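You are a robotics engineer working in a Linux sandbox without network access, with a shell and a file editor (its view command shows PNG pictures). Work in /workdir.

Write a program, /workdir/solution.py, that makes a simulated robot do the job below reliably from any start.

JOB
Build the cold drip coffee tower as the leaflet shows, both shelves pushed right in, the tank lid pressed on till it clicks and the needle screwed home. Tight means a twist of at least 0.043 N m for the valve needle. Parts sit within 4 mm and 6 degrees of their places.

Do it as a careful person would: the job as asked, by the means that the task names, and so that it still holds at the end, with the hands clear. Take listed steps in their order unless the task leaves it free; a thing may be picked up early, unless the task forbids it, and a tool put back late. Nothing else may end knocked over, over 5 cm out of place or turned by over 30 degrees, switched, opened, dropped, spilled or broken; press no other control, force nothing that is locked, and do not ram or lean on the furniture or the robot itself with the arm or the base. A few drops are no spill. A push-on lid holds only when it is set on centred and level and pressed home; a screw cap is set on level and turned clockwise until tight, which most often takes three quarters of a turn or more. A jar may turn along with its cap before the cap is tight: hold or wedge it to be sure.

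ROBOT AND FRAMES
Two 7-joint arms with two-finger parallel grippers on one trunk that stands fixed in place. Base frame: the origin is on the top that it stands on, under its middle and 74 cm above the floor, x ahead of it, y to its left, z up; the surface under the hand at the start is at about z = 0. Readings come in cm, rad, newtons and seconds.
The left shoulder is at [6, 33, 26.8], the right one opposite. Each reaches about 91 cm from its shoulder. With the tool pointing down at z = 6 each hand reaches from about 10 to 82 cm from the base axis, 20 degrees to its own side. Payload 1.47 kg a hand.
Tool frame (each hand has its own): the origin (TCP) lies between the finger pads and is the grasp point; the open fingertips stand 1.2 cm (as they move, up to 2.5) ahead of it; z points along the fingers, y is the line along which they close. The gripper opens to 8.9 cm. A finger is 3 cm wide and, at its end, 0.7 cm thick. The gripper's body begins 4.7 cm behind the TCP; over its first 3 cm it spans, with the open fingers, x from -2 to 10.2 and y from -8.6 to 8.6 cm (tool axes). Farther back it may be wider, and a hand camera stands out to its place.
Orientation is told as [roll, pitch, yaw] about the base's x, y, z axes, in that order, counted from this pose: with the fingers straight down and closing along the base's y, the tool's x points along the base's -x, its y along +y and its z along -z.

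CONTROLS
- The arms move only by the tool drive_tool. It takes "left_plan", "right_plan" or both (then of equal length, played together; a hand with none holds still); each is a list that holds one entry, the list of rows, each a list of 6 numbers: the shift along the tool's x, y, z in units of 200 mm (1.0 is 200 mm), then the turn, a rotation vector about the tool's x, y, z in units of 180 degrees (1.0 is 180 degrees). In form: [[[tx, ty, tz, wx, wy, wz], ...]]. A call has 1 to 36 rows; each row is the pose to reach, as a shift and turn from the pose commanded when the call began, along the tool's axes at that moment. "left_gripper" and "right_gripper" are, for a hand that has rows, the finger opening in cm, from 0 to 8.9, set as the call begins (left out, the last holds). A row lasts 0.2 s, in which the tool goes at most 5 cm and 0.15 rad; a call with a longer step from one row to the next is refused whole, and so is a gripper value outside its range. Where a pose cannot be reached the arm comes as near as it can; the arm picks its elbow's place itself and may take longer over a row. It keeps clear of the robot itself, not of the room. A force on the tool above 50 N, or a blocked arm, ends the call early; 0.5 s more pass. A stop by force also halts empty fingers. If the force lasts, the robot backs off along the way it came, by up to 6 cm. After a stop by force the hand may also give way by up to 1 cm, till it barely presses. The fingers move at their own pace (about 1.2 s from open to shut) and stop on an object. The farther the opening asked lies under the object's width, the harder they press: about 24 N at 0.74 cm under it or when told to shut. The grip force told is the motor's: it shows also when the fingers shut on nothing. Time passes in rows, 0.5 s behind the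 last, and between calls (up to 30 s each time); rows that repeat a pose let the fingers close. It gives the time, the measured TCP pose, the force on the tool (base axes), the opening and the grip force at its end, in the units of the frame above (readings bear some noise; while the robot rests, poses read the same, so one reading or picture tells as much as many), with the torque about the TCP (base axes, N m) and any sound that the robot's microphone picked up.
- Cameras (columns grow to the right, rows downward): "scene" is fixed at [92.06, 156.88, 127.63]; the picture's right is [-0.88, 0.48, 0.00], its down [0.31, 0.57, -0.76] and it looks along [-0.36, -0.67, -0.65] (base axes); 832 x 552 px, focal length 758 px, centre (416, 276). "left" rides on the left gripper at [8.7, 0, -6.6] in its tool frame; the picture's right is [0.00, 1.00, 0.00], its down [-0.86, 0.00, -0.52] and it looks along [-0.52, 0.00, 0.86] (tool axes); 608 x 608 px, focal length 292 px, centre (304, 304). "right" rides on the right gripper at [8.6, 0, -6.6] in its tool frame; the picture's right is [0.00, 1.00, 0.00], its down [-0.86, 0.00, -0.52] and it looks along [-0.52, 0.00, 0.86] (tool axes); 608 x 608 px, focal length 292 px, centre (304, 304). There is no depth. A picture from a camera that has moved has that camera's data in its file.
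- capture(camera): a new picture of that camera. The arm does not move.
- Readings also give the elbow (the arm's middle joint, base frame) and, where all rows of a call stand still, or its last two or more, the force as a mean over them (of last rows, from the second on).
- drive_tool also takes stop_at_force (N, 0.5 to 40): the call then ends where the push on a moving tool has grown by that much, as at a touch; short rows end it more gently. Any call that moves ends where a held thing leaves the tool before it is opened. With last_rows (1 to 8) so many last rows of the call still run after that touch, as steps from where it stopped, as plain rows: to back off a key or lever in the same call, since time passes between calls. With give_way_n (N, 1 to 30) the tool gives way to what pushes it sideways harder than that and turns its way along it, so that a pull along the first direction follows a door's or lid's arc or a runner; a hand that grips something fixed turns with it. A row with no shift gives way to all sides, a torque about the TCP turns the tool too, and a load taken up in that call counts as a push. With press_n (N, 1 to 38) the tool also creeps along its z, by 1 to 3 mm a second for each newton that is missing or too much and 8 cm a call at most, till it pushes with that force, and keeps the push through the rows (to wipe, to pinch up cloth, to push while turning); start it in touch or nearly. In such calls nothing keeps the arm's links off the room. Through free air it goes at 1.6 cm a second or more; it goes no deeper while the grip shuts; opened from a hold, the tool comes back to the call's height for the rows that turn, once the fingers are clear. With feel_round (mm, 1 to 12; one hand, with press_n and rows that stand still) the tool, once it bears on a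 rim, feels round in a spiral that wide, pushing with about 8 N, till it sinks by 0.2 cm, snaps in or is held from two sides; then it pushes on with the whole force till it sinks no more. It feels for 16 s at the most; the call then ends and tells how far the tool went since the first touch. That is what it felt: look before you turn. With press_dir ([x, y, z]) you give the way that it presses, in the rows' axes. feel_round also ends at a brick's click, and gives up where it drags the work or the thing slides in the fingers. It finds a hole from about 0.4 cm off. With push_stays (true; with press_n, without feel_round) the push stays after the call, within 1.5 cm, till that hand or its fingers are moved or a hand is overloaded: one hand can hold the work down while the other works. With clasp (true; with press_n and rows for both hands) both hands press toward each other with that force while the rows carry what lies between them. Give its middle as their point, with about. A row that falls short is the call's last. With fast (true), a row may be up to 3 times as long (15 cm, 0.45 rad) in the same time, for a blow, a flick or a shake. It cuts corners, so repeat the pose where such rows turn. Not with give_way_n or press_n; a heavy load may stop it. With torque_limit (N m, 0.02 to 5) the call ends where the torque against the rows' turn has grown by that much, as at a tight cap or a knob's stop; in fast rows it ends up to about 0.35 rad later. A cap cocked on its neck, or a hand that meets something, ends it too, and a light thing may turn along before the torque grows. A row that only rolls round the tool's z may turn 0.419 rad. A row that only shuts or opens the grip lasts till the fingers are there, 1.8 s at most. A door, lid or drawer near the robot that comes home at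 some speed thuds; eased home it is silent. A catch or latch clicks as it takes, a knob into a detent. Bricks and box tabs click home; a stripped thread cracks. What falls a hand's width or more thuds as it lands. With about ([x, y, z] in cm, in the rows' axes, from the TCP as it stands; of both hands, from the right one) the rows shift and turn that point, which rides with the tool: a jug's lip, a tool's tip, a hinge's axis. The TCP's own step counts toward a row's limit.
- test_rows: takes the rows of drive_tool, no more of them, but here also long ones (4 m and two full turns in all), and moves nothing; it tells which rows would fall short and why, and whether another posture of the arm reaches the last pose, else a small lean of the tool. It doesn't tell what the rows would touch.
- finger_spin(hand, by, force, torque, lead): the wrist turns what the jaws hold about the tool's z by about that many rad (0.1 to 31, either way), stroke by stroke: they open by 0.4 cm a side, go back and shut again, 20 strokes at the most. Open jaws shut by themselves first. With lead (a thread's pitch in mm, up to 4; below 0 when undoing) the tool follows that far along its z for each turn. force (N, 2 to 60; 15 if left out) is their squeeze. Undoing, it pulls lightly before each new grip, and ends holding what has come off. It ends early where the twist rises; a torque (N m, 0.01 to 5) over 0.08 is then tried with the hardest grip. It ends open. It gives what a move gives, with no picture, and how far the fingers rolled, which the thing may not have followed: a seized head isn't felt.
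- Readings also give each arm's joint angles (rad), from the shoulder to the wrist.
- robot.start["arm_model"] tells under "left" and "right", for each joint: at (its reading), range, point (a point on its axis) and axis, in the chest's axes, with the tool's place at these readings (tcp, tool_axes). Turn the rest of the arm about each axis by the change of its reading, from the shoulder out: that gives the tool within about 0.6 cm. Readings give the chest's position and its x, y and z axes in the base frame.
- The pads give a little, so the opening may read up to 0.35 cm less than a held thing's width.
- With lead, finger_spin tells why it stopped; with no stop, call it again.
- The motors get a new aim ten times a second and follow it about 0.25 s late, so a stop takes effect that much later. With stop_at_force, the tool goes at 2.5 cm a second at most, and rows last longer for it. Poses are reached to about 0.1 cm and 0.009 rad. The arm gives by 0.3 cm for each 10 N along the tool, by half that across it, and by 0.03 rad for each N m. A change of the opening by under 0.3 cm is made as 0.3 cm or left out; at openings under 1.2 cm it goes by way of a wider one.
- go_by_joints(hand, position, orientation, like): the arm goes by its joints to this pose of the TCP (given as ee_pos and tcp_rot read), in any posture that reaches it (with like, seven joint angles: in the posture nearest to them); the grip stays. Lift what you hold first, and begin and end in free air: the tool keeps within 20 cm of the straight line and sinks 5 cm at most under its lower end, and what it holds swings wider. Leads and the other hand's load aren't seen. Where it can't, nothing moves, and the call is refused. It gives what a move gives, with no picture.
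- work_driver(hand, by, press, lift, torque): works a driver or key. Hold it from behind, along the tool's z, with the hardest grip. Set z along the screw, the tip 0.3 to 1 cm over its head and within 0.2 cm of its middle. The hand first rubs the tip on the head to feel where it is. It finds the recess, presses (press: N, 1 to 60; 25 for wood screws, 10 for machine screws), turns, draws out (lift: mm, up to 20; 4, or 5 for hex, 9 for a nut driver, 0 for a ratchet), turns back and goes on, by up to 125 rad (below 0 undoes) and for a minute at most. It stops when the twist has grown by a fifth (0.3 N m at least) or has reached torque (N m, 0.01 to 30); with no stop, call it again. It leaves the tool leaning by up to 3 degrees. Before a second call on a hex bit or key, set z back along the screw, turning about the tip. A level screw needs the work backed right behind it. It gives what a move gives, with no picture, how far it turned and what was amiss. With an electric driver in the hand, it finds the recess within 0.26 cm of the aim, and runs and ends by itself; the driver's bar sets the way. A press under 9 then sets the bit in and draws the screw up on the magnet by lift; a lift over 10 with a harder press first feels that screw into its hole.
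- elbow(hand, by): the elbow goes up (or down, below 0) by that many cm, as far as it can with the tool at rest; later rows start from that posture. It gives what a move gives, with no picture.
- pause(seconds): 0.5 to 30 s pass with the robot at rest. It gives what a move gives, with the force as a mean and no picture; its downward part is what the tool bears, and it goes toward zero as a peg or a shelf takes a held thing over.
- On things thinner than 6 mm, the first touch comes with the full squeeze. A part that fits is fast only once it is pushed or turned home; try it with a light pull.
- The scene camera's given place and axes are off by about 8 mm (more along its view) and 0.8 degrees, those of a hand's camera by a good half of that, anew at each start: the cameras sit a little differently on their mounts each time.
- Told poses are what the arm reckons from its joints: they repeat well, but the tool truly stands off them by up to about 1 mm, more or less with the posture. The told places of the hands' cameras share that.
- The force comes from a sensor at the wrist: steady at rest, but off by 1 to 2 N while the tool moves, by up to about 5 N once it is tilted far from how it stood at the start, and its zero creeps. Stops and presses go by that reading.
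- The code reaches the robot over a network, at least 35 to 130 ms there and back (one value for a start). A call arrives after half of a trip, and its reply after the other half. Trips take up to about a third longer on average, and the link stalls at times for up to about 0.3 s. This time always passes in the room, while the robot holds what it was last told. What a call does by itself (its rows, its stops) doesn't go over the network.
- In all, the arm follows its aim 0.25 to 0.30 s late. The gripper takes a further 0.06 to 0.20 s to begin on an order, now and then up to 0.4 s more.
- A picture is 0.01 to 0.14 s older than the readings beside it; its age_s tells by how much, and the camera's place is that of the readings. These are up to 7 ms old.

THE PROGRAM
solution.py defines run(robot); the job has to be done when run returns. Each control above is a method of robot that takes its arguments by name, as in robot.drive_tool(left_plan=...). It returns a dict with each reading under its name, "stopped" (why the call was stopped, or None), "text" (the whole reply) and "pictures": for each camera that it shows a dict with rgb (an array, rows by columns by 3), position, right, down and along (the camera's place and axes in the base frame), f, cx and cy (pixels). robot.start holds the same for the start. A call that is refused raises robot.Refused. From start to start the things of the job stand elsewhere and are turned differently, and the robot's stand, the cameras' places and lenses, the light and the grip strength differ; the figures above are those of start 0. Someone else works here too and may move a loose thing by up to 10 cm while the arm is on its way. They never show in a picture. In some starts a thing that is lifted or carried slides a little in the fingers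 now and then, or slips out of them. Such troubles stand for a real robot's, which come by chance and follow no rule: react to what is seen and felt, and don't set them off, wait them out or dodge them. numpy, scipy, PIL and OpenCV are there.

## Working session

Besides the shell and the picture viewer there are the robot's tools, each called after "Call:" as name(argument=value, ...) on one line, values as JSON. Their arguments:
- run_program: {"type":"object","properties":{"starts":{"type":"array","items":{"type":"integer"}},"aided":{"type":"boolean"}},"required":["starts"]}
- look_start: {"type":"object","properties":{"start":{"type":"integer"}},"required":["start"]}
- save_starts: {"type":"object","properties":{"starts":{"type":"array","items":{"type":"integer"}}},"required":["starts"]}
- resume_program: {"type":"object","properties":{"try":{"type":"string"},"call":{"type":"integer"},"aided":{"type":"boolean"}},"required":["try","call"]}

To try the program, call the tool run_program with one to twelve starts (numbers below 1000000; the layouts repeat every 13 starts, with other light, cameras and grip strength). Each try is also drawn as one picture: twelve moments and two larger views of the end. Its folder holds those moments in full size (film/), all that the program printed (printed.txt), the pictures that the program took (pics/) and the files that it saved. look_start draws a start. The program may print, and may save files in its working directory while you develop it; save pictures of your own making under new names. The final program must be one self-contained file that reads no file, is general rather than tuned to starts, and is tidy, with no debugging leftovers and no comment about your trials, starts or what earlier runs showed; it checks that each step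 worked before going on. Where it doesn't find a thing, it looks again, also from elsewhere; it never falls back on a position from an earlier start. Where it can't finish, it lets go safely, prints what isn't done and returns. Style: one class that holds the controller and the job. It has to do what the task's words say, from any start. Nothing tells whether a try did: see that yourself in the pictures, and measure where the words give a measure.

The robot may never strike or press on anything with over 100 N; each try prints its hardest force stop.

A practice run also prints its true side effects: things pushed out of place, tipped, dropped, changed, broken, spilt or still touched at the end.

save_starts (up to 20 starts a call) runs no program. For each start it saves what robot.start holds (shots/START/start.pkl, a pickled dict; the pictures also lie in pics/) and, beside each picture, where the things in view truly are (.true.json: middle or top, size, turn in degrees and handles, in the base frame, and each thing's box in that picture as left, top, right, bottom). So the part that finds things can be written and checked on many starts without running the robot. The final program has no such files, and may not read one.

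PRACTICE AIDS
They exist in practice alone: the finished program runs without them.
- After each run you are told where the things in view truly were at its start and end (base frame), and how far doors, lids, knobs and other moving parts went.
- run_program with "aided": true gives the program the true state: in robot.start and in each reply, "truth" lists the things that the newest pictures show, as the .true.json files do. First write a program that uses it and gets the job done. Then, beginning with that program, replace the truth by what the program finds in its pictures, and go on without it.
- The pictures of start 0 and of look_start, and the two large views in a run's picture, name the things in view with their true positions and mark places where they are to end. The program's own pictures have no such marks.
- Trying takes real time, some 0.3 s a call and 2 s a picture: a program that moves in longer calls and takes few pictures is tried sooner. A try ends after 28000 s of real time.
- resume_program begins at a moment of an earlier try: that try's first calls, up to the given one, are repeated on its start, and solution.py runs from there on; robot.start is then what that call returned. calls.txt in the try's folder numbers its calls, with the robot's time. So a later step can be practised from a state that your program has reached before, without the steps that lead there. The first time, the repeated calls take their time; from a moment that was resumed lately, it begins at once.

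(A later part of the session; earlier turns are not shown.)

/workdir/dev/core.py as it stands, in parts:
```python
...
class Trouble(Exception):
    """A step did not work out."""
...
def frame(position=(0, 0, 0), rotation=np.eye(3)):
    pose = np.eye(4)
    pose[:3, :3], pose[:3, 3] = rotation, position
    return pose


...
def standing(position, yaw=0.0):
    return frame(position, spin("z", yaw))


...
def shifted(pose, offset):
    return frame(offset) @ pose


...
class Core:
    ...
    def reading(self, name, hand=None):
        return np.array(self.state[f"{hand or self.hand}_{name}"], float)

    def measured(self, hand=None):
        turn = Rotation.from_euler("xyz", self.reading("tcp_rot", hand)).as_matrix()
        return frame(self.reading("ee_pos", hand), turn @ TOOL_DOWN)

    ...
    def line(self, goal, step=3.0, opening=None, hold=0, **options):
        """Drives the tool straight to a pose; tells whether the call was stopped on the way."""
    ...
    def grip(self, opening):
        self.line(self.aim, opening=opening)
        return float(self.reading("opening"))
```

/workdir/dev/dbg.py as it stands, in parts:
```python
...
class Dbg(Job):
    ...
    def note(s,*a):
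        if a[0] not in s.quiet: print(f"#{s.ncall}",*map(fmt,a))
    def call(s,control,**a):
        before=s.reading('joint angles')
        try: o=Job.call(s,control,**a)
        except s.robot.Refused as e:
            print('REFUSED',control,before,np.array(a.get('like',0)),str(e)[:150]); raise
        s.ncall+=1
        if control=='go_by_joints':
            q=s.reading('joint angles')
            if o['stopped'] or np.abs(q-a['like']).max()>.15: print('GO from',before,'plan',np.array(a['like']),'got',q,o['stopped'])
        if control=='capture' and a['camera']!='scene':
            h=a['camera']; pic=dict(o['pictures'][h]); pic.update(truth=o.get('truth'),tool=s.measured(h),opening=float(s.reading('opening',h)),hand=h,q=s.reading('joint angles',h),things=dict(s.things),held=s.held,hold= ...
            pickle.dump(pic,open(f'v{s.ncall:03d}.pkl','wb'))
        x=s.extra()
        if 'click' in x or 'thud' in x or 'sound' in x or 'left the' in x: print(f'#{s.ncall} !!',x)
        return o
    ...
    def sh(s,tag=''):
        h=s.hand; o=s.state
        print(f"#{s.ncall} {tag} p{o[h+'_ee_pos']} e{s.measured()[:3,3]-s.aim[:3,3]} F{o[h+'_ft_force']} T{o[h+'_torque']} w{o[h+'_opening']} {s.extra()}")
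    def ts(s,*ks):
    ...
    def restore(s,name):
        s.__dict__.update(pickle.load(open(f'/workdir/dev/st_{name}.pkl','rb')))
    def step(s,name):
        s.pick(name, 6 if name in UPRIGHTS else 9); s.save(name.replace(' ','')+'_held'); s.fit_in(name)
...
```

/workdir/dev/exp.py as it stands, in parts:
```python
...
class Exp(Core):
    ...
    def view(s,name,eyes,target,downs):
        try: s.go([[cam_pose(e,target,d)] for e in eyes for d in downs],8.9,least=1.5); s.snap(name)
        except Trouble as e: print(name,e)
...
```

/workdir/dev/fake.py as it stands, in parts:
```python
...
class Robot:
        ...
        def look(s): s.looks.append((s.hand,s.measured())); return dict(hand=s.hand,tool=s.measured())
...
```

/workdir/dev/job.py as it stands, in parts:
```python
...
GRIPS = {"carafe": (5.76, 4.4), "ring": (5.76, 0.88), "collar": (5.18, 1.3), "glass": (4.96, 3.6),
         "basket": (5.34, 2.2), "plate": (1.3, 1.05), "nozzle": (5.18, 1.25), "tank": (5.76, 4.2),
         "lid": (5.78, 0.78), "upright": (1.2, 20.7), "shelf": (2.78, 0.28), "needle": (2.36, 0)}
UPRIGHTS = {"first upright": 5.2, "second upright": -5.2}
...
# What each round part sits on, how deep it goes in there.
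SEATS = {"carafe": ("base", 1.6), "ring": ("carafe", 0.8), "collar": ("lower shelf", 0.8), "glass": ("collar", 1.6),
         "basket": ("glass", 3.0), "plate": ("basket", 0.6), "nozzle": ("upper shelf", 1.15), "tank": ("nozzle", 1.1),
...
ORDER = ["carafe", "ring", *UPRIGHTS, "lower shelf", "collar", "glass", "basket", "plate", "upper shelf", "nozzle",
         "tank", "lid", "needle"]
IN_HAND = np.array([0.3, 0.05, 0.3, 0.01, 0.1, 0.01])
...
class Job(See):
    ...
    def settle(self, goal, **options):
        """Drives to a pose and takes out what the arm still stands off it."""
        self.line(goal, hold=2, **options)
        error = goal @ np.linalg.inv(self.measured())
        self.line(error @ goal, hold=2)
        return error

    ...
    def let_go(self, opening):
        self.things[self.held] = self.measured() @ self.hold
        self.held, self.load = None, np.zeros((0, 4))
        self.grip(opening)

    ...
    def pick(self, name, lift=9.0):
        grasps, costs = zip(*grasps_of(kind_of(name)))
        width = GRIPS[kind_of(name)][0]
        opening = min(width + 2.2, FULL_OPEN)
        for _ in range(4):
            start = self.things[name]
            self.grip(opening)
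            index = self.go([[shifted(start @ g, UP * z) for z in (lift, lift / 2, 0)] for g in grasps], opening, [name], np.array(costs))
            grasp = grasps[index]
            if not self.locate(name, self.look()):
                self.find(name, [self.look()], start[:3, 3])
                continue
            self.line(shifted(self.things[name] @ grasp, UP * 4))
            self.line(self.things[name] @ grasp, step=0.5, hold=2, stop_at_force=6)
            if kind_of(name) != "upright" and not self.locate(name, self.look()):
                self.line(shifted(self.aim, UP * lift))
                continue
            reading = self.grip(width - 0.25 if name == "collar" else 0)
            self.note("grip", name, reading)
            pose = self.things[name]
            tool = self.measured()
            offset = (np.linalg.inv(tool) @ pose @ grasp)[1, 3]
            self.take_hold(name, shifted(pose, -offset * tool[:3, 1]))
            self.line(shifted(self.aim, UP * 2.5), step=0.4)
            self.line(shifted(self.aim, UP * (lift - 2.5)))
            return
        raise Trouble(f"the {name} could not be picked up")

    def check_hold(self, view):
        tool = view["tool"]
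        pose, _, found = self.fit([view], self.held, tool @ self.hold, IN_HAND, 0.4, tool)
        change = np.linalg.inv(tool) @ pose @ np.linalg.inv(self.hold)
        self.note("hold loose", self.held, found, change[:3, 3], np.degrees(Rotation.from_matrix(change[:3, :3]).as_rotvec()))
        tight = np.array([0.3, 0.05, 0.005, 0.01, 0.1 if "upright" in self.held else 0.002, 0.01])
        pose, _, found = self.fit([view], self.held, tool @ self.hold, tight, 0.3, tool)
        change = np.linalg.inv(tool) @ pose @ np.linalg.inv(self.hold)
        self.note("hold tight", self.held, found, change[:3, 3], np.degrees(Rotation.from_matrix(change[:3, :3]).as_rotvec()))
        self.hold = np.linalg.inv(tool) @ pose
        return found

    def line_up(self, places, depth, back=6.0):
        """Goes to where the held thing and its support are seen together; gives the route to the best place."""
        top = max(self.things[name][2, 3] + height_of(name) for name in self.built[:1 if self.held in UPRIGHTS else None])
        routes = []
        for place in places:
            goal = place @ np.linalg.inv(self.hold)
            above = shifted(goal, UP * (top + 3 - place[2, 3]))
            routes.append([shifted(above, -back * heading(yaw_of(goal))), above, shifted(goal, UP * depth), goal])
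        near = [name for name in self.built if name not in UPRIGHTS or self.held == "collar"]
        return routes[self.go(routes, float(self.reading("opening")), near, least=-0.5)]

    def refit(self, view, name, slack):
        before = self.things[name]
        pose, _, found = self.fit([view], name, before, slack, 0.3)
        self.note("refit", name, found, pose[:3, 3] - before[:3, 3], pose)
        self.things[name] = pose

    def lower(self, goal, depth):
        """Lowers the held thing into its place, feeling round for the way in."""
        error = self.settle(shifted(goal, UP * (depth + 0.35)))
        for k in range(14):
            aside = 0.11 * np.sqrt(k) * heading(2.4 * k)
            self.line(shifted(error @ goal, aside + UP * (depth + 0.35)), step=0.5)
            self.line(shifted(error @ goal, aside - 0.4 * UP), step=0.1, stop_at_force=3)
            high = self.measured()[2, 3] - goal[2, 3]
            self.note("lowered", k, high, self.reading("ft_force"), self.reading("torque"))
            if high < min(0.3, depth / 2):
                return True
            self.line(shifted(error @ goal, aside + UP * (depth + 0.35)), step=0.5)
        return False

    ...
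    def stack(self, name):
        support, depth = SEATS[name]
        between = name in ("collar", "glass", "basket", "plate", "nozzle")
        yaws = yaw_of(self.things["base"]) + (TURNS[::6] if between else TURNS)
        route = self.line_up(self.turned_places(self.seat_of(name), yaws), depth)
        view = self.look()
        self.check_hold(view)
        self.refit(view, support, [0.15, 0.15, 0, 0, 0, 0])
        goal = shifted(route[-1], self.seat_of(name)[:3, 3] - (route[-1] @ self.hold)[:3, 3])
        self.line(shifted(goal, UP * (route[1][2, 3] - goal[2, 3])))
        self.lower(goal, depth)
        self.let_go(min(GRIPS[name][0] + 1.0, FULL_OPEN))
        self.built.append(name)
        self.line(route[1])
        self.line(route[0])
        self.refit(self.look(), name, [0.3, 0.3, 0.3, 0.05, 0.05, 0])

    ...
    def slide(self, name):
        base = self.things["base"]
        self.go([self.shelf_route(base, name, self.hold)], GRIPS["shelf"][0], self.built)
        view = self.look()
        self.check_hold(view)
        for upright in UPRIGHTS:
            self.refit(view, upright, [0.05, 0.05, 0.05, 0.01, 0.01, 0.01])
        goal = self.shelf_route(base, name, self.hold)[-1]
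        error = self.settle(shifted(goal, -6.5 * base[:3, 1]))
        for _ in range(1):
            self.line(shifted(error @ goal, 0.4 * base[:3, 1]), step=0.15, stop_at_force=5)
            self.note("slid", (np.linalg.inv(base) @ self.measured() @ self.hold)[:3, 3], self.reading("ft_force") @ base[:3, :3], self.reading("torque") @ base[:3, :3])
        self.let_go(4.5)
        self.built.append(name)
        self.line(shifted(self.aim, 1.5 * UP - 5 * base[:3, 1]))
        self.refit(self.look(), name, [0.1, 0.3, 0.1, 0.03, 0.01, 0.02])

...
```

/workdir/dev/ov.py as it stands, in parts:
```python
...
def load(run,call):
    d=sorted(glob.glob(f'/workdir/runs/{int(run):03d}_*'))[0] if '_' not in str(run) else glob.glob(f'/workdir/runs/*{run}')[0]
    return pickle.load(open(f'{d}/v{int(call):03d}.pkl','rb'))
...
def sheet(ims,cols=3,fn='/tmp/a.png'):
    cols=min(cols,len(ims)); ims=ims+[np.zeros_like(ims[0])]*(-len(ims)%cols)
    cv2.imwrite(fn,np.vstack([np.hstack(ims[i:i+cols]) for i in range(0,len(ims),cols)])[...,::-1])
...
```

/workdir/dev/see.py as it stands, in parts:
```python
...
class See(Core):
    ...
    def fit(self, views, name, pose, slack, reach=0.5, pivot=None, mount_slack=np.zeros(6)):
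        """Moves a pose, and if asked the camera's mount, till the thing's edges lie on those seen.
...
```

Call:
resume_program(try="015_start10", call=49, aided=true)

```text
start 10: the program ran to its end; ended at 216 s after 68 calls; force stops 0; side effects: none; picture: runs/017_start10/film.png
truly, at the start (base frame, cm): slate base middle [30.2, 25.6, 1.3], turned 163.0 degrees; slotted upright middle [20.9, -2.8, 12.8], turned 71.0 degrees; slotted shelf middle [54.2, 7.5, 0.5], turned 108.0 degrees; slotted upright middle [22.7, 2.4, 12.8], turned 71.0 degrees; slotted shelf middle [39.8, -11.2, 0.5], turned -159.0 degrees; coffee carafe middle [36.0, 41.5, 3.6], turned 146.0 degrees; funnel ring middle [40.8, 6.1, 0.9], turned 56.0 degrees; rubber collar middle [56.2, 24.7, 0.9], turned -144.0 degrees; brew glass middle [25.3, 56.2, 3.1], turned 130.0 degrees; coffee basket middle [49.8, 39.8, 2.0], turned -130.0 degrees; shower plate middle [27.0, 66.9, 1.2], turned 50.0 degrees; drip nozzle middle [41.1, 52.1, 1.2], turned 157.0 degrees; water tank middle [36.3, 64.3, 3.6], turned 109.0 degrees; tank lid middle [53.2, 55.4, 0.8], turned 116.0 degrees; valve needle middle [44.1, 24.5, 0.8], turned -35.0 degrees; parts block middle [22.7, 2.4, 2.3], turned 71.0 degrees
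truly, at the end (base frame, cm): slate base middle [30.2, 25.6, 1.3], turned 163.0 degrees; slotted upright middle [25.2, 27.1, 13.2], turned -17.0 degrees; slotted shelf middle [54.2, 7.5, 0.5], turned 108.0 degrees; slotted upright middle [35.2, 24.2, 13.2], turned -17.0 degrees; slotted shelf middle [39.8, -11.2, 0.5], turned -159.0 degrees; coffee carafe middle [30.3, 25.6, 4.4], turned 99.0 degrees; funnel ring middle [30.3, 25.6, 8.2], turned 69.0 degrees; rubber collar middle [56.2, 24.7, 0.9], turned -144.0 degrees; brew glass middle [25.3, 56.2, 3.1], turned 130.0 degrees; coffee basket middle [49.8, 39.8, 2.0], turned -130.0 degrees; shower plate middle [27.0, 66.9, 1.2], turned 50.0 degrees; drip nozzle middle [41.1, 52.1, 1.2], turned 157.0 degrees; water tank middle [36.3, 64.3, 3.6], turned 109.0 degrees; tank lid middle [53.2, 55.4, 0.8], turned 116.0 degrees; valve needle middle [44.1, 24.5, 0.8], turned -35.0 degrees; parts block middle [22.7, 2.4, 2.3], turned 71.0 degrees
#51 hold loose carafe 0.68 [ 0.08 -0.01 -0.04] [-0.03 -0.67  0.01]
#51 hold tight carafe 0.73 [ 0.01 -0.01 -0.  ] [-0.03 -0.01  0.  ]
#51 refit base 0.98 [-0.  0.  0.] [30.19 25.61 0.00 y-16.8 t0.0]
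#54 above p[30.2, 25.74, 9.54] e[0.02 0.01 0.01] F[0.3, 0.0, -1.0] T[0.0, 0.05, 0.0] w5.75 
#55 down p[30.22, 25.75, 7.34] e[0.03 0.02 0.  ] F[-0.3, 0.1, 0.0] T[0.0, -0.04, 0.01] w5.75 stopped in row 24 (left hand): FORCE's line, as far along as the tool go
('base', np.float64(1.8198333849919517))
#59 refit carafe 0.91 [-0.04  0.06  0.06] [30.21 25.66 0.84 y-46.6 t0.1]
   TRUE carafe [30.3, 25.6] z[0.8, 8.0] y99.0 t0
SAVED carafe 59 113.6
#62 locate ring 0.74 [40.79 6.04 0.00 y0.0 t0.0]
#65 locate ring 0.74 [40.80 6.07 0.00 y0.0 t0.0]
#66 grip ring 5.75
SAVED ring_held 68 126.5
#70 hold loose ring 0.65 [ 0.02 -0.01 -0.04] [-0.04 -0.03 -0.  ]
#70 hold tight ring 0.65 [-0.01 -0.   -0.  ] [-0.   -0.02 -0.  ]
#70 refit carafe 0.90 [0.02 0.   0.  ] [30.23 25.66 0.84 y-46.6 t0.1]
#75 lowered 0 0.07 [ 0.3 -0.3  0.5] [0.06 0.06 0.01]
#79 refit ring 0.64 [-0.01  0.02  0.08] [30.24 25.66 7.39 y12.9 t0.2]
   TRUE ring [30.3, 25.6] z[7.3, 9.0] y69.0 t0
SAVED ring 79 141.6
#83 locate first upright 0.91 [22.65 2.44 0.60 y71.0 t0.0]
#86 grip first upright 1.19
SAVED firstupright_held 88 157.8
#91 hold loose first upright 0.84 [-0.05 -0.03 -0.  ] [-0.05  0.2  -0.03]
#91 hold tight first upright 0.85 [-0.05 -0.03 -0.  ] [-0.05  0.2  -0.03]
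#91 refit base 0.94 [-0.06  0.06  0.  ] [30.13 25.67 0.00 y-16.8 t0.0]
#96 lowered 0 0.05 [-0.1  0.3  0.5] [-0.04  0.01  0.02]
   TRUE upright [20.9, -2.8] z[0.6, 25.1] y71.0 t0 | upright [35.2, 24.1] z[0.9, 25.4] y-17.0 t0
SAVED firstupright 98 178.0
#102 locate second upright 0.87 [20.92 -2.78 0.60 y70.8 t0.0]
#105 grip second upright 1.19
SAVED secondupright_held 107 191.5
#110 hold loose second upright 0.96 [-0.   -0.   -0.03] [ 0.03  0.12 -0.06]
#110 hold tight second upright 0.97 [-0.02 -0.   -0.  ] [ 0.02  0.17 -0.09]
#110 refit base 0.93 [-0.   -0.04  0.  ] [30.13 25.63 0.00 y-16.8 t0.0]
#115 lowered 0 0.04 [ 0.  -0.4  0.3] [ 0.   -0.07  0.01]
   TRUE upright [25.2, 27.1] z[0.9, 25.4] y-17.0 t0 | upright [35.2, 24.2] z[0.9, 25.4] y-17.0 t0
SAVED secondupright 117 216.3
```

```bash
cd /workdir/dev && sed -i 's/"carafe": ("base", 1.6)/"carafe": ("base", 1.78)/' job.py && tail -2 ../runs/017_start10/calls.txt | cut -c1-150; cat > /workdir/solution.py <<'E'
import sys
sys.path.insert(0,'/workdir/dev')
from dbg import *
def run(robot):
    s=Dbg(robot); s.restore('secondupright')
    for n in ORDER[4:9]: s.step(n)
E
```

```text
116 215.1 s drive_tool
117 216.3 s drive_tool
```

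Call:
resume_program(try="017_start10", call=117, aided=true)

```text
start 10: the program ran to its end; ended at 574 s after 187 calls; force stops 1, the hardest at 59 N; side effects: none; picture: runs/018_start10/film.png
truly, at the start (base frame, cm): slate base middle [30.2, 25.6, 1.3], turned 163.0 degrees; slotted upright middle [20.9, -2.8, 12.8], turned 71.0 degrees; slotted shelf middle [54.2, 7.5, 0.5], turned 108.0 degrees; slotted upright middle [22.7, 2.4, 12.8], turned 71.0 degrees; slotted shelf middle [39.8, -11.2, 0.5], turned -159.0 degrees; coffee carafe middle [36.0, 41.5, 3.6], turned 146.0 degrees; funnel ring middle [40.8, 6.1, 0.9], turned 56.0 degrees; rubber collar middle [56.2, 24.7, 0.9], turned -144.0 degrees; brew glass middle [25.3, 56.2, 3.1], turned 130.0 degrees; coffee basket middle [49.8, 39.8, 2.0], turned -130.0 degrees; shower plate middle [27.0, 66.9, 1.2], turned 50.0 degrees; drip nozzle middle [41.1, 52.1, 1.2], turned 157.0 degrees; water tank middle [36.3, 64.3, 3.6], turned 109.0 degrees; tank lid middle [53.2, 55.4, 0.8], turned 116.0 degrees; valve needle middle [44.1, 24.5, 0.8], turned -35.0 degrees; parts block middle [22.7, 2.4, 2.3], turned 71.0 degrees
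truly, at the end (base frame, cm): slate base middle [30.2, 25.6, 1.3], turned 163.0 degrees; slotted upright middle [25.4, 27.1, 13.2], turned -17.0 degrees; slotted shelf middle [54.2, 7.5, 0.5], turned 108.0 degrees; slotted upright middle [35.5, 24.1, 13.2], turned -16.0 degrees; slotted shelf middle [29.9, 24.1, 11.1], turned -17.0 degrees; coffee carafe middle [30.3, 25.6, 4.4], turned 99.0 degrees; funnel ring middle [30.3, 25.6, 8.2], turned 69.0 degrees; rubber collar middle [18.9, 30.6, 0.9], turned 178.0 degrees; brew glass middle [29.7, 25.9, 13.6], turned 60.0 degrees; coffee basket middle [32.4, 24.7, 17.9], turned -160.0 degrees; shower plate middle [32.0, 24.8, 20.9], turned -91.0 degrees; drip nozzle middle [41.1, 52.1, 1.2], turned 157.0 degrees; water tank middle [36.3, 64.3, 3.6], turned 109.0 degrees; tank lid middle [53.2, 55.4, 0.8], turned 116.0 degrees; valve needle middle [44.1, 24.5, 0.8], turned -35.0 degrees; parts block middle [22.7, 2.4, 2.3], turned 71.0 degrees
 0.02]
#190 lowered 5 0.58 [0.  0.1 0.1] [0.   0.07 0.02]
#193 lowered 6 0.34 [ 0.3 -0.2  0.3] [0.03 0.12 0.03]
#196 lowered 7 0.34 [ 0.3  0.2 -0.3] [0.   0.1  0.02]
#199 lowered 8 0.58 [-0.3  0.1 -0.1] [-0.01  0.02  0.02]
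#202 lowered 9 0.34 [ 0.1 -0.5 -0.2] [0.07 0.09 0.03]
#205 lowered 10 0.58 [0.  0.3 0.2] [-0.05  0.07  0.03]
#208 lowered 11 0.34 [ 0.5 -0.3  0.3] [0.03 0.15 0.06]
#211 lowered 12 0.32 [ 0.4 -0.1  0. ] [0.   0.13 0.03]
#214 lowered 13 0.58 [ 0.4  0.4 -0.1] [-0.06  0.07  0.02]
#219 refit glass 0.26 [ 0.07 -0.02 -0.06] [31.21 25.44 12.86 y-76.8 t0.3]
   TRUE glass [29.7, 25.9] z[9.5, 18.0] y57.0 t38
SAVED glass 219 403.4
#223 locate basket 0.69 [49.80 39.79 0.00 y0.0 t0.0]
#226 locate basket 0.56 [49.82 39.77 0.00 y0.0 t0.0]
#227 grip basket 5.30
SAVED basket_held 229 418.8
#232 hold loose basket 0.70 [-0.07 -0.01  0.05] [ 0.06 -3.    0.  ]
#232 hold tight basket 0.59 [-0.01 -0.01  0.  ] [ 0.03 -0.01 -0.  ]
#232 refit glass 0.27 [-0.03 -0.01  0.  ] [31.18 25.43 12.86 y-76.8 t0.3]
#237 lowered 0 1.57 [0.5 0.5 0.1] [-0.03  0.09  0.03]
#240 lowered 1 1.56 [ 0.4  0.1 -0.2] [0.02 0.06 0.02]
#243 lowered 2 1.54 [ 0.2  0.2 -0.4] [0.   0.04 0.04]
#246 lowered 3 1.51 [ 0.2  0.3 -0.4] [-0.02  0.03  0.04]
#249 lowered 4 1.51 [ 0.4  0.4 -0.2] [-0.03  0.06  0.03]
#252 lowered 5 1.42 [ 0.2  0.3 -0.2] [-0.02  0.02  0.02]
#255 lowered 6 1.43 [ 0.6  0.3 -0.2] [-0.02  0.1   0.03]
#258 lowered 7 1.40 [0.1 0.1 0.3] [0.   0.02 0.03]
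#261 lowered 8 1.35 [ 0.7  0.2 -0.8] [-0.03  0.09  0.04]
#264 lowered 9 1.35 [0.5 0.4 0.1] [-0.05  0.05  0.03]
#267 lowered 10 1.24 [ 0.4  0.3 -0.5] [-0.05  0.04  0.03]
#270 lowered 11 1.21 [0.9 0.2 0.4] [-0.02  0.1   0.04]
#273 lowered 12 1.25 [ 0.6  0.3 -0.3] [-0.02  0.07  0.05]
#276 lowered 13 0.98 [0.7 0.2 0.1] [-0.02  0.08  0.03]
#281 refit basket 0.25 [-0.03 -0.01  0.05] [31.51 25.31 19.41 y-47.2 t0.1]
   TRUE basket [32.4, 24.8] z[15.6, 20.2] y-161.0 t6
SAVED basket 281 540.5
#285 locate plate 0.86 [26.97 66.92 0.00 y0.0 t0.0]
#288 locate plate 0.74 [26.99 66.86 0.00 y0.0 t0.0]
#289 grip plate 1.29
SAVED plate_held 291 556.1
#295 hold loose plate 0.92 [ 0.02 -0.01 -0.05] [0.06 0.64 0.  ]
#295 hold tight plate 0.92 [ 0.01 -0.01 -0.  ] [0.07 0.   0.  ]
#295 refit basket 0.34 [ 0.18 -0.12  0.  ] [31.68 25.19 19.41 y-47.2 t0.1]
#300 lowered 0 -0.43 [ 0.4  0.1 -0.3] [-0.02  0.05  0.04]
#304 refit plate 0.35 [0.2  0.04 0.04] [31.92 25.22 22.42 y-137.0 t0.2]
   TRUE plate [32.0, 24.8] z[18.6, 23.2] y-91.0 t21
SAVED plate 304 574.1
```

```bash
cd /workdir; head -36 runs/018_start10/printed.txt | cut -c1-170
```

```text
#120 locate lower shelf 0.97 [40.44 -12.71 0.00 y-159.3 t0.0]
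#123 locate lower shelf 0.94 [40.41 -12.77 0.00 y-159.3 t0.0]
#124 grip lower shelf 2.79
SAVED lowershelf_held 126 229.3
#128 hold loose lower shelf 0.90 [ 0.02 -0.02 -0.02] [-0.04  0.08  0.37]
#128 hold tight lower shelf 0.91 [ 0.01 -0.02 -0.  ] [-0.04 -0.01  0.38]
#128 refit first upright 0.00 [0. 0. 0.] [35.19 24.20 0.95 y-17.1 t0.1]
#128 refit second upright 0.00 [0. 0. 0.] [25.20 27.16 0.94 y-16.8 t0.1]
#132 slid [ 0.    0.38 10.72] [ 0.64 -3.15 -0.5 ] [-0.21  0.12 -0.01]
#135 refit lower shelf 0.97 [-0.06 -0.28 -0.09] [30.19 25.72 10.62 y-16.7 t0.2]
   TRUE shelf [54.2, 7.5] z[0.0, 1.0] y108.0 t0 | shelf [29.7, 24.2] z[10.6, 11.6] y-17.0 t0
SAVED lowershelf 135 250.5
#138 locate collar 0.92 [56.20 24.77 0.00 y0.0 t0.0]
#141 locate collar 0.60 [56.22 24.71 0.00 y0.0 t0.0]
#142 grip collar 4.96
SAVED collar_held 144 263.4
#146 !! heard: thud
#147 hold loose collar 0.10 [ 0.07 -0.01  0.05] [0.04 1.07 0.02]
#147 hold tight collar 0.16 [ 0.07 -0.01 -0.  ] [ 0.07 -0.    0.02]
#147 refit lower shelf 0.94 [-0.02 -0.05  0.  ] [30.16 25.67 10.62 y-16.7 t0.2]
#152 lowered 0 -0.02 [ 0.  -0.2  0.7] [ 0.01 -0.04  0.01]
#156 refit collar 0.40 [ 0.27 -0.07  0.01] [30.64 25.52 10.79 y73.2 t3.0]
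   TRUE collar [18.9, 30.6] z[0.0, 1.8] y178.0 t0
SAVED collar 156 280.8
#161 locate glass 0.98 [25.26 56.14 0.00 y0.0 t0.0]
#164 locate glass 0.72 [25.22 56.11 0.00 y0.0 t0.0]
#165 grip glass 5.00
SAVED glass_held 167 297.6
#170 hold loose glass 0.83 [-0.   -0.   -0.02] [0.   0.45 0.  ]
#170 hold tight glass 0.77 [-0.01 -0.   -0.  ] [0.1  0.01 0.  ]
#170 refit collar 0.43 [ 0.02 -0.02  0.  ] [30.66 25.50 10.79 y73.2 t3.0]
#175 lowered 0 0.38 [ 0.3  0.5 -0.8] [-0.05  0.07  0.01]
#178 lowered 1 0.33 [0.5 0.1 0.1] [-0.02  0.15  0.02]
#181 lowered 2 0.32 [0.2 0.  0.1] [-0.01  0.12  0.03]
#184 lowered 3 0.34 [0.5 0.2 0. ] [-0.02  0.14  0.04]
#187 lowered 4 0.33 [0.5 0.2 0.1] [-0.01  0.15  0.02]
```

```bash
cd /workdir/dev; python3 ov.py 18 141:collar 147 128; sed -n '141,148p' ../runs/018_start10/calls.txt; ls ../runs/018_start10/film | tr '\n' ' '
```

```text
141 258.5 s capture
142 260.2 s drive_tool
143 262.2 s drive_tool
144 263.4 s drive_tool
145 266.6 s go_by_joints
146 268.6 s go_by_joints
147 268.6 s capture
148 270.0 s drive_tool
00_98s.png 01_117s.png 02_139s.png 03_157s.png 04_187s.png 05_226s.png 06_272s.png 07_319s.png 08_378s.png 09_422s.png 10_502s.png 11_574s.png 
```

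View /tmp/a.png

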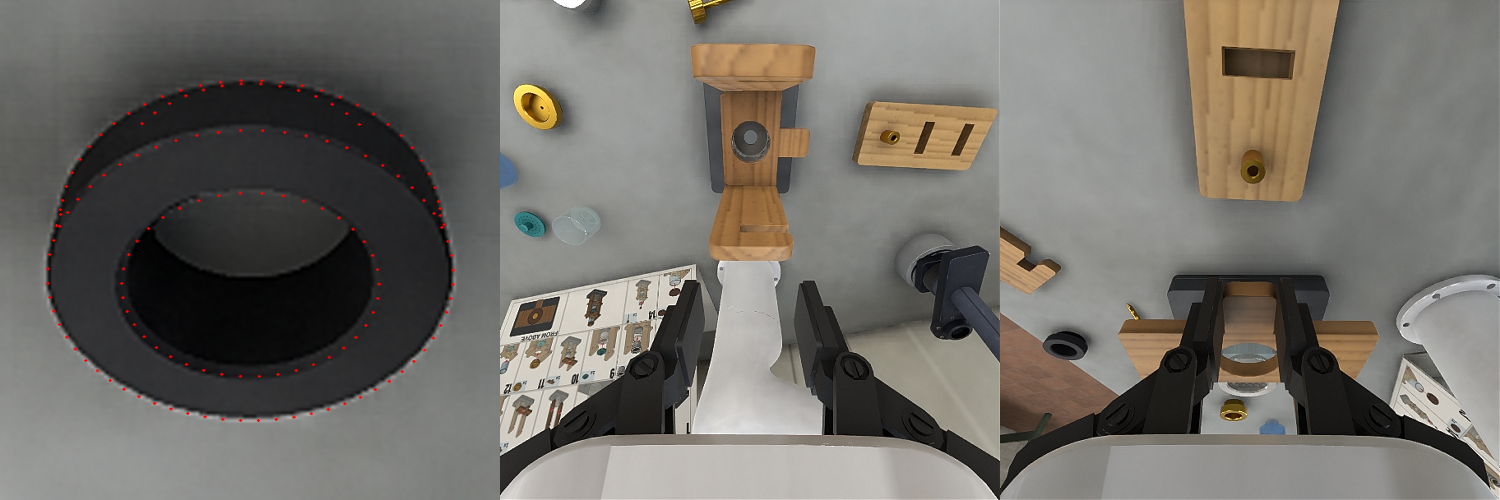

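```bash
cd /workdir/dev && python3 - <<'E'
s=open('dbg.py').read()
s=s.replace("        if 'click' in x or","        if '50 N' in x or 'above' in x or 'blocked' in x or 'click' in x or")
s=s.replace("w{o[h+'_opening']} ","w{o[h+'_opening']} g{o[h+'_gripper_force']} ")
open('dbg.py','w').write(s)
E
cat > /workdir/solution.py <<'E'
import sys
sys.path.insert(0,'/workdir/dev')
from dbg import *
def run(robot):
    s=Dbg(robot); s.restore('lowershelf'); s.aims['left']=s.measured(); s.ncall=141
    s.things['collar']=standing((56.22,24.71,0))
    for w in (5.3,4.95,4.6,4.25,3.9,0):
        s.grip(w); s.call('pause',seconds=1); s.sh(f'ask {w}'); s.look()
E
grep -n "force\|stop" ../runs/018_start10/calls.txt | head -5
```

```text
(no output)
```

Call:
resume_program(try="018_start10", call=141, aided=true)

```text
start 10: the program ran to its end; ended at 277 s after 18 calls; force stops 0; side effects: tower collar is still touched; picture: runs/019_start10/film.png
truly, at the start (base frame, cm): slate base middle [30.2, 25.6, 1.3], turned 163.0 degrees; slotted upright middle [20.9, -2.8, 12.8], turned 71.0 degrees; slotted shelf middle [54.2, 7.5, 0.5], turned 108.0 degrees; slotted upright middle [22.7, 2.4, 12.8], turned 71.0 degrees; slotted shelf middle [39.8, -11.2, 0.5], turned -159.0 degrees; coffee carafe middle [36.0, 41.5, 3.6], turned 146.0 degrees; funnel ring middle [40.8, 6.1, 0.9], turned 56.0 degrees; rubber collar middle [56.2, 24.7, 0.9], turned -144.0 degrees; brew glass middle [25.3, 56.2, 3.1], turned 130.0 degrees; coffee basket middle [49.8, 39.8, 2.0], turned -130.0 degrees; shower plate middle [27.0, 66.9, 1.2], turned 50.0 degrees; drip nozzle middle [41.1, 52.1, 1.2], turned 157.0 degrees; water tank middle [36.3, 64.3, 3.6], turned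 109.0 degrees; tank lid middle [53.2, 55.4, 0.8], turned 116.0 degrees; valve needle middle [44.1, 24.5, 0.8], turned -35.0 degrees; parts block middle [22.7, 2.4, 2.3], turned 71.0 degrees
truly, at the end (base frame, cm): slate base middle [30.2, 25.6, 1.3], turned 163.0 degrees; slotted upright middle [25.2, 27.1, 13.2], turned -17.0 degrees; slotted shelf middle [54.2, 7.5, 0.5], turned 108.0 degrees; slotted shelf middle [29.7, 24.2, 11.1], turned -17.0 degrees; coffee carafe middle [30.3, 25.6, 4.4], turned 99.0 degrees; funnel ring middle [30.3, 25.6, 8.2], turned 69.0 degrees; rubber collar middle [56.3, 24.8, 0.9], turned -142.0 degrees; brew glass middle [25.3, 56.2, 3.1], turned 130.0 degrees; coffee basket middle [49.8, 39.8, 2.0], turned -130.0 degrees; shower plate middle [27.0, 66.9, 1.2], turned 50.0 degrees; drip nozzle middle [41.1, 52.1, 1.2], turned 157.0 degrees; water tank middle [36.3, 64.3, 3.6], turned 109.0 degrees; tank lid middle [53.2, 55.4, 0.8], turned 116.0 degrees; valve needle middle [44.1, 24.5, 0.8], turned -35.0 degrees; parts block middle [22.7, 2.4, 2.3], turned 71.0 degrees
#143 ask 5.3 p[56.22, 24.16, 3.56] e[0. 0. 0.] F[0.2, 0.0, -0.1] T[0.0, 0.03, 0.02] w5.3 g0.1 
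#146 ask 4.95 p[56.22, 24.16, 3.57] e[0.   0.   0.01] F[0.2, 0.0, 0.0] T[0.01, -0.01, 0.02] w4.96 g1.6 
#149 ask 4.6 p[56.23, 24.15, 3.59] e[ 0.01 -0.01  0.03] F[0.3, -0.1, 0.7] T[0.01, 0.03, 0.03] w4.56 g3.1 
#152 ask 4.25 p[56.22, 24.15, 3.48] e[ 0.   -0.01 -0.08] F[0.1, 0.0, 0.1] T[0.0, 0.03, 0.02] w4.45 g5.0 
#155 ask 3.9 p[56.23, 24.22, 3.62] e[0.01 0.06 0.06] F[0.1, -0.4, 0.5] T[0.01, 0.05, 0.03] w4.01 g4.3 
#158 ask 0 p[56.27, 24.14, 3.65] e[ 0.05 -0.02  0.09] F[-0.7, 0.5, 2.6] T[-0.02, 0.02, 0.02] w3.2 g24.6
```

```bash
cd /workdir/dev; python3 - <<'E'
from ov import *
ims=[]
for c in (147,150,156,159):
    p=load(19,c); ims.append(cv2.resize(np.ascontiguousarray(p['rgb'][230:430,184:424]),None,fx=1.7,fy=1.7,interpolation=cv2.INTER_CUBIC))
    print([t for t in p['truth'] if 'collar' in t['name']])
sheet(ims,4)
E
```

```text
[{'name': 'rubber collar', 'centre': [56.2, 24.7, 0.9], 'size': [5.2, 5.1, 1.8], 'yaw': -144.0, 'tilt': 0, 'foot_top_z': [0.0, 1.8]}]
[{'name': 'rubber collar', 'centre': [56.2, 24.7, 0.9], 'size': [5.2, 5.1, 1.8], 'yaw': -143.0, 'tilt': 0, 'foot_top_z': [0.0, 1.8]}]
[{'name': 'rubber collar', 'centre': [56.2, 24.8, 0.9], 'size': [5.2, 5.1, 1.8], 'yaw': -142.0, 'tilt': 0, 'foot_top_z': [0.0, 1.8]}]
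[{'name': 'rubber collar', 'centre': [56.3, 24.8, 0.9], 'size': [5.2, 5.1, 1.8], 'yaw': -142.0, 'tilt': 0, 'foot_top_z': [0.0, 1.8]}]
```

View /tmp/a.png

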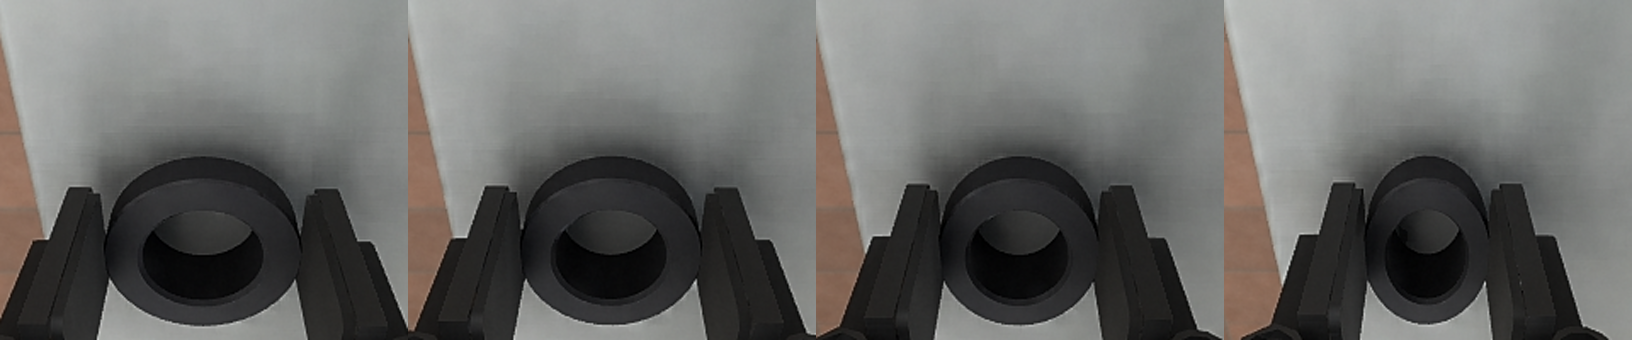

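```bash
cd /workdir/dev && python3 - <<'E'
s=open('job.py').read()
s=s.replace("self.grip(width - 0.25 if name == \"collar\" else 0)","self.grip(4.3 if name == \"collar\" else 0)")
a=s.index("    def check_hold("); b=s.index("    def line_up(")
s=s[:a]+'''    def check_hold(self, view):
        tool = view["tool"]
        squash = np.diag([1, self.reading("opening") / GRIPS["collar"][0] if self.held == "collar" else 1, 1, 1])
        pose, _, found = self.fit([view], self.held, tool @ squash @ self.hold, IN_HAND, 0.4, tool)
        change = np.linalg.inv(tool) @ pose @ np.linalg.inv(squash @ self.hold)
        self.note("hold loose", self.held, found, change[:3, 3], np.degrees(Rotation.from_matrix(change[:3, :3]).as_rotvec()))
        tight = np.array([0.3, 0.05, 0.005, 0.01, 0.1 if "upright" in self.held or self.held == "needle" else 0.002, 0.01])
        pose, _, found = self.fit([view], self.held, tool @ squash @ self.hold, tight, 0.3, tool)
        change = np.linalg.inv(tool) @ pose @ np.linalg.inv(squash @ self.hold)
        self.note("hold tight", self.held, found, change[:3, 3], np.degrees(Rotation.from_matrix(change[:3, :3]).as_rotvec()))
        self.hold = change @ self.hold
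        return found

'''+s[b:]
s=s.replace("self.let_go(min(GRIPS[name][0] + 1.0, FULL_OPEN))","self.let_go(GRIPS[name][0] + 1.0)")
s=s.replace("""        for upright in UPRIGHTS:
            self.refit(view, upright, [0.05, 0.05, 0.05, 0.01, 0.01, 0.01])
""","")
s=s.replace("""            self.line(shifted(error @ goal, aside - 0.4 * UP), step=0.1, stop_at_force=3)
""","""            self.line(shifted(error @ goal, aside - 0.4 * UP), step=0.1, stop_at_force=3)
""").replace("""            self.line(shifted(error @ goal, aside + UP * (depth + 0.35)), step=0.5)
        return False""","""            self.line(shifted(error @ goal, aside + UP * (depth + 0.35)), step=0.5)
        raise Trouble("it does not go in")""").replace("range(14)","range(5)")
open('job.py','w').write(s)
E
cat > /workdir/solution.py <<'E'
import sys
sys.path.insert(0,'/workdir/dev')
from dbg import *
class X(Dbg):
    def lower(s,goal,depth):
        if s.held!='collar': return Dbg.lower(s,goal,depth)
        e=s.settle(shifted(goal,UP*(depth+.35))); s.sh('above')
        for z in (.7,.5,.3,.15,0,-.15):
            st=s.line(shifted(e@goal,z*UP),step=.1,hold=3,stop_at_force=3); s.sh(f'down {z}')
            if st: break
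def run(robot):
    s=X(robot); s.restore('lowershelf')
    for n in ORDER[5:9]: s.step(n)
E
```

```text
(no output)
```

Call:
resume_program(try="018_start10", call=135, aided=true)

```text
start 10: the program ran to its end; ended at 395 s after 90 calls; force stops 1, the hardest at 60 N; side effects: none; picture: runs/020_start10/film.png
truly, at the start (base frame, cm): slate base middle [30.2, 25.6, 1.3], turned 163.0 degrees; slotted upright middle [20.9, -2.8, 12.8], turned 71.0 degrees; slotted shelf middle [54.2, 7.5, 0.5], turned 108.0 degrees; slotted upright middle [22.7, 2.4, 12.8], turned 71.0 degrees; slotted shelf middle [39.8, -11.2, 0.5], turned -159.0 degrees; coffee carafe middle [36.0, 41.5, 3.6], turned 146.0 degrees; funnel ring middle [40.8, 6.1, 0.9], turned 56.0 degrees; rubber collar middle [56.2, 24.7, 0.9], turned -144.0 degrees; brew glass middle [25.3, 56.2, 3.1], turned 130.0 degrees; coffee basket middle [49.8, 39.8, 2.0], turned -130.0 degrees; shower plate middle [27.0, 66.9, 1.2], turned 50.0 degrees; drip nozzle middle [41.1, 52.1, 1.2], turned 157.0 degrees; water tank middle [36.3, 64.3, 3.6], turned 109.0 degrees; tank lid middle [53.2, 55.4, 0.8], turned 116.0 degrees; valve needle middle [44.1, 24.5, 0.8], turned -35.0 degrees; parts block middle [22.7, 2.4, 2.3], turned 71.0 degrees
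truly, at the end (base frame, cm): slate base middle [30.2, 25.6, 1.3], turned 163.0 degrees; slotted upright middle [25.2, 27.1, 13.2], turned -17.0 degrees; slotted shelf middle [54.2, 7.5, 0.5], turned 108.0 degrees; slotted upright middle [35.2, 24.1, 13.2], turned -17.0 degrees; slotted shelf middle [29.8, 24.1, 11.1], turned -17.0 degrees; coffee carafe middle [30.3, 25.6, 4.4], turned 99.0 degrees; rubber collar middle [30.3, 25.6, 11.7], turned -68.0 degrees; brew glass middle [30.3, 25.6, 14.0], turned 54.0 degrees; coffee basket middle [30.3, 25.5, 16.1], turned -177.0 degrees; shower plate middle [30.4, 25.5, 18.7], turned -87.0 degrees; drip nozzle middle [41.1, 52.1, 1.2], turned 157.0 degrees; water tank middle [36.3, 64.3, 3.6], turned 109.0 degrees; tank lid middle [53.2, 55.4, 0.8], turned 116.0 degrees; valve needle middle [44.1, 24.5, 0.8], turned -35.0 degrees; parts block middle [22.7, 2.4, 2.3], turned 71.0 degrees
0.01]
#147 hold tight collar 0.85 [-0.02 -0.01 -0.  ] [ 0.01 -0.   -0.  ]
#147 refit lower shelf 0.90 [-0.05 -0.06  0.  ] [30.14 25.66 10.62 y-16.7 t0.2]
#150 above p[31.29, 25.33, 16.99] e[0. 0. 0.] F[0.8, 0.0, -0.8] T[-0.03, 0.09, 0.02] w4.39 g3.9 stops so far: 1, the hardest at 60 N / stopped in row 3 (left hand): the force on the tool passed its limit at 60 N (the readings are from after the stop); the commanded pose is now the measured one
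#151 down 0.7 p[30.82, 25.44, 15.15] e[ 0.06 -0.03 -0.02] F[0.2, 0.3, 0.1] T[-0.02, 0.07, 0.02] w4.39 g3.0 stops so far: 1, the hardest at 60 N / stopped in row 23 (left hand): FORCE's line, as far along as the tool go
#155 refit collar 0.93 [-0.13  0.07 -0.3 ] [30.18 25.66 11.25 y73.4 t1.0]
   TRUE collar [30.2, 25.6] z[10.6, 13.7] y-69.0 t10
SAVED collar 155 285.0
#160 locate glass 0.94 [25.29 56.15 0.00 y0.0 t0.0]
#163 locate glass 0.72 [25.24 56.14 0.00 y0.0 t0.0]
#164 grip glass 5.00
SAVED glass_held 166 302.0
#170 hold loose glass 0.74 [ 0.06 -0.01 -0.07] [0.01 1.67 0.  ]
#170 hold tight glass 0.87 [-0.04 -0.01  0.  ] [0.02 0.01 0.  ]
#170 refit collar 0.96 [ 0.02 -0.05  0.  ] [30.20 25.61 11.25 y73.4 t1.0]
#175 lowered 0 -0.17 [ 0.5 -0.2  0.3] [0.06 0.14 0.03]
#179 refit glass 0.98 [ 0.02 -0.06 -0.16] [30.25 25.57 11.12 y-76.8 t0.2]
   TRUE glass [30.3, 25.6] z[11.0, 17.1] y54.0 t0
SAVED glass 179 322.8
#183 locate basket 0.66 [49.80 39.76 0.00 y0.0 t0.0]
#186 locate basket 0.63 [49.75 39.73 0.00 y0.0 t0.0]
#187 grip basket 5.30
SAVED basket_held 189 338.0
#192 hold loose basket 0.75 [-0.02 -0.01  0.08] [ 0.02 -3.18  0.  ]
#192 hold tight basket 0.65 [ 0.   -0.01 -0.  ] [ 0.   -0.01  0.  ]
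#192 refit glass 0.95 [0.02 0.   0.  ] [30.26 25.57 11.12 y-76.8 t0.2]
#198 lowered 0 -0.12 [ 0.2 -0.2  0.2] [0.03 0.04 0.03]
#202 refit basket 0.94 [-0.   -0.05  0.03] [30.28 25.51 14.13 y-46.8 t0.4]
   TRUE basket [30.3, 25.5] z[14.1, 18.1] y-177.0 t0
SAVED basket 202 361.0
#206 locate plate 0.86 [26.98 66.87 0.00 y0.0 t0.0]
#209 locate plate 0.73 [26.99 66.87 0.00 y0.0 t0.0]
#210 grip plate 1.29
SAVED plate_held 212 377.0
#216 hold loose plate 0.85 [ 0.   -0.   -0.04] [ 0.01  0.28 -0.  ]
#216 hold tight plate 0.80 [-0.01 -0.   -0.  ] [ 0.01  0.   -0.  ]
#216 refit basket 0.88 [0.01 0.05 0.  ] [30.29 25.57 14.13 y-46.8 t0.4]
#221 lowered 0 -0.02 [0.  0.3 0.2] [0.03 0.06 0.03]
#225 refit plate 0.97 [ 0.02 -0.03  0.07] [30.41 25.48 17.58 y-136.6 t0.4]
   TRUE plate [30.4, 25.5] z[17.5, 19.8] y-87.0 t0
SAVED plate 225 395.4
```

```bash
cd /workdir; sed -n '147,152p' runs/020_start10/calls.txt; cat > /workdir/solution.py <<'E'
import sys
sys.path.insert(0,'/workdir/dev')
from dbg import *
def run(robot):
    s=Dbg(robot); s.restore('collar_held'); s.aims['left']=A=s.measured(); s.ncall=148
    B=s.things['lower shelf']; cam=A[:3,0]; print((A[:3,3]-B[:3,3])@cam)
    for off in (0.6,0.2,0.9):
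        G=frame(B[:3,3]*[1,1,0]+off*cam,A[:3,:3])
        s.line(shifted(G,UP*18.5)); s.line(shifted(G,UP*18.5),hold=2)
        for z in (16.5,16,15.6,15.3,15,14.7):
            st=s.line(shifted(G,z*UP),step=.1,hold=3,stop_at_force=3)
            print(off,z,st,s.measured()[:3,3]-s.aim[:3,3],s.measured()[2,3].round(2),s.reading('ft_force')@A[:3,:3],s.reading('torque')@A[:3,:3])
            if st: break
        s.look(); s.line(shifted(s.aim,UP*2),step=.5)
    s.call('capture',camera='scene')
E
```

```text
147 270.9 s capture
148 272.2 s drive_tool
149 274.5 s drive_tool
150 275.5 s drive_tool
151 280.7 s drive_tool
152 281.9 s drive_tool
```

Call:
resume_program(try="020_start10", call=148, aided=true)

```text
start 10: the program ran to its end; ended at 306 s after 20 calls; force stops 0; side effects: tower collar is still touched; picture: runs/021_start10/film.png
truly, at the start (base frame, cm): slate base middle [30.2, 25.6, 1.3], turned 163.0 degrees; slotted upright middle [20.9, -2.8, 12.8], turned 71.0 degrees; slotted shelf middle [54.2, 7.5, 0.5], turned 108.0 degrees; slotted upright middle [22.7, 2.4, 12.8], turned 71.0 degrees; slotted shelf middle [39.8, -11.2, 0.5], turned -159.0 degrees; coffee carafe middle [36.0, 41.5, 3.6], turned 146.0 degrees; funnel ring middle [40.8, 6.1, 0.9], turned 56.0 degrees; rubber collar middle [56.2, 24.7, 0.9], turned -144.0 degrees; brew glass middle [25.3, 56.2, 3.1], turned 130.0 degrees; coffee basket middle [49.8, 39.8, 2.0], turned -130.0 degrees; shower plate middle [27.0, 66.9, 1.2], turned 50.0 degrees; drip nozzle middle [41.1, 52.1, 1.2], turned 157.0 degrees; water tank middle [36.3, 64.3, 3.6], turned 109.0 degrees; tank lid middle [53.2, 55.4, 0.8], turned 116.0 degrees; valve needle middle [44.1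, 24.5, 0.8], turned -35.0 degrees; parts block middle [22.7, 2.4, 2.3], turned 71.0 degrees
truly, at the end (base frame, cm): slate base middle [30.2, 25.6, 1.3], turned 163.0 degrees; slotted upright middle [25.2, 27.1, 13.2], turned -17.0 degrees; slotted shelf middle [54.2, 7.5, 0.5], turned 108.0 degrees; slotted upright middle [35.2, 24.1, 13.2], turned -17.0 degrees; slotted shelf middle [29.7, 24.1, 11.1], turned -17.0 degrees; coffee carafe middle [30.3, 25.6, 4.4], turned 99.0 degrees; rubber collar middle [30.5, 25.6, 14.4], turned -68.0 degrees; brew glass middle [25.3, 56.2, 3.1], turned 130.0 degrees; coffee basket middle [49.8, 39.8, 2.0], turned -130.0 degrees; shower plate middle [27.0, 66.9, 1.2], turned 50.0 degrees; drip nozzle middle [41.1, 52.1, 1.2], turned 157.0 degrees; water tank middle [36.3, 64.3, 3.6], turned 109.0 degrees; tank lid middle [53.2, 55.4, 0.8], turned 116.0 degrees; valve needle middle [44.1, 24.5, 0.8], turned -35.0 degrees; parts block middle [22.7, 2.4, 2.3], turned 71.0 degrees
0.5413301289604385
0.6 16.5 True [ 0.02 -0.01  0.  ] 17.22 [ 0.32  0.01 -0.2 ] [ 0.01 -0.07 -0.03]
0.2 16.5 True [-0.05  0.01  0.  ] 17.22 [ 0.25  0.13 -0.1 ] [ 0.01 -0.07 -0.04]
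0.9 16.5 False [-0.04  0.03  0.02] 16.52 [ 0.19 -0.06  0.5 ] [ 0.   -0.03 -0.  ]
0.9 16 False [-0.05  0.02 -0.01] 15.99 [0.32 0.01 0.6 ] [ 0.   -0.05 -0.04]
0.9 15.6 False [-0.02 -0.01 -0.03] 15.57 [ 0.26 -0.18  0.5 ] [-0.01 -0.05 -0.03]
0.9 15.3 False [0.   0.   0.06] 15.36 [0.44 0.07 0.2 ] [ 0.01 -0.09 -0.01]
0.9 15 True [-0.04 -0.04 -0.  ] 15.13 [ 0.29 -0.09 -0.1 ] [ 0.01 -0.02 -0.02]
```

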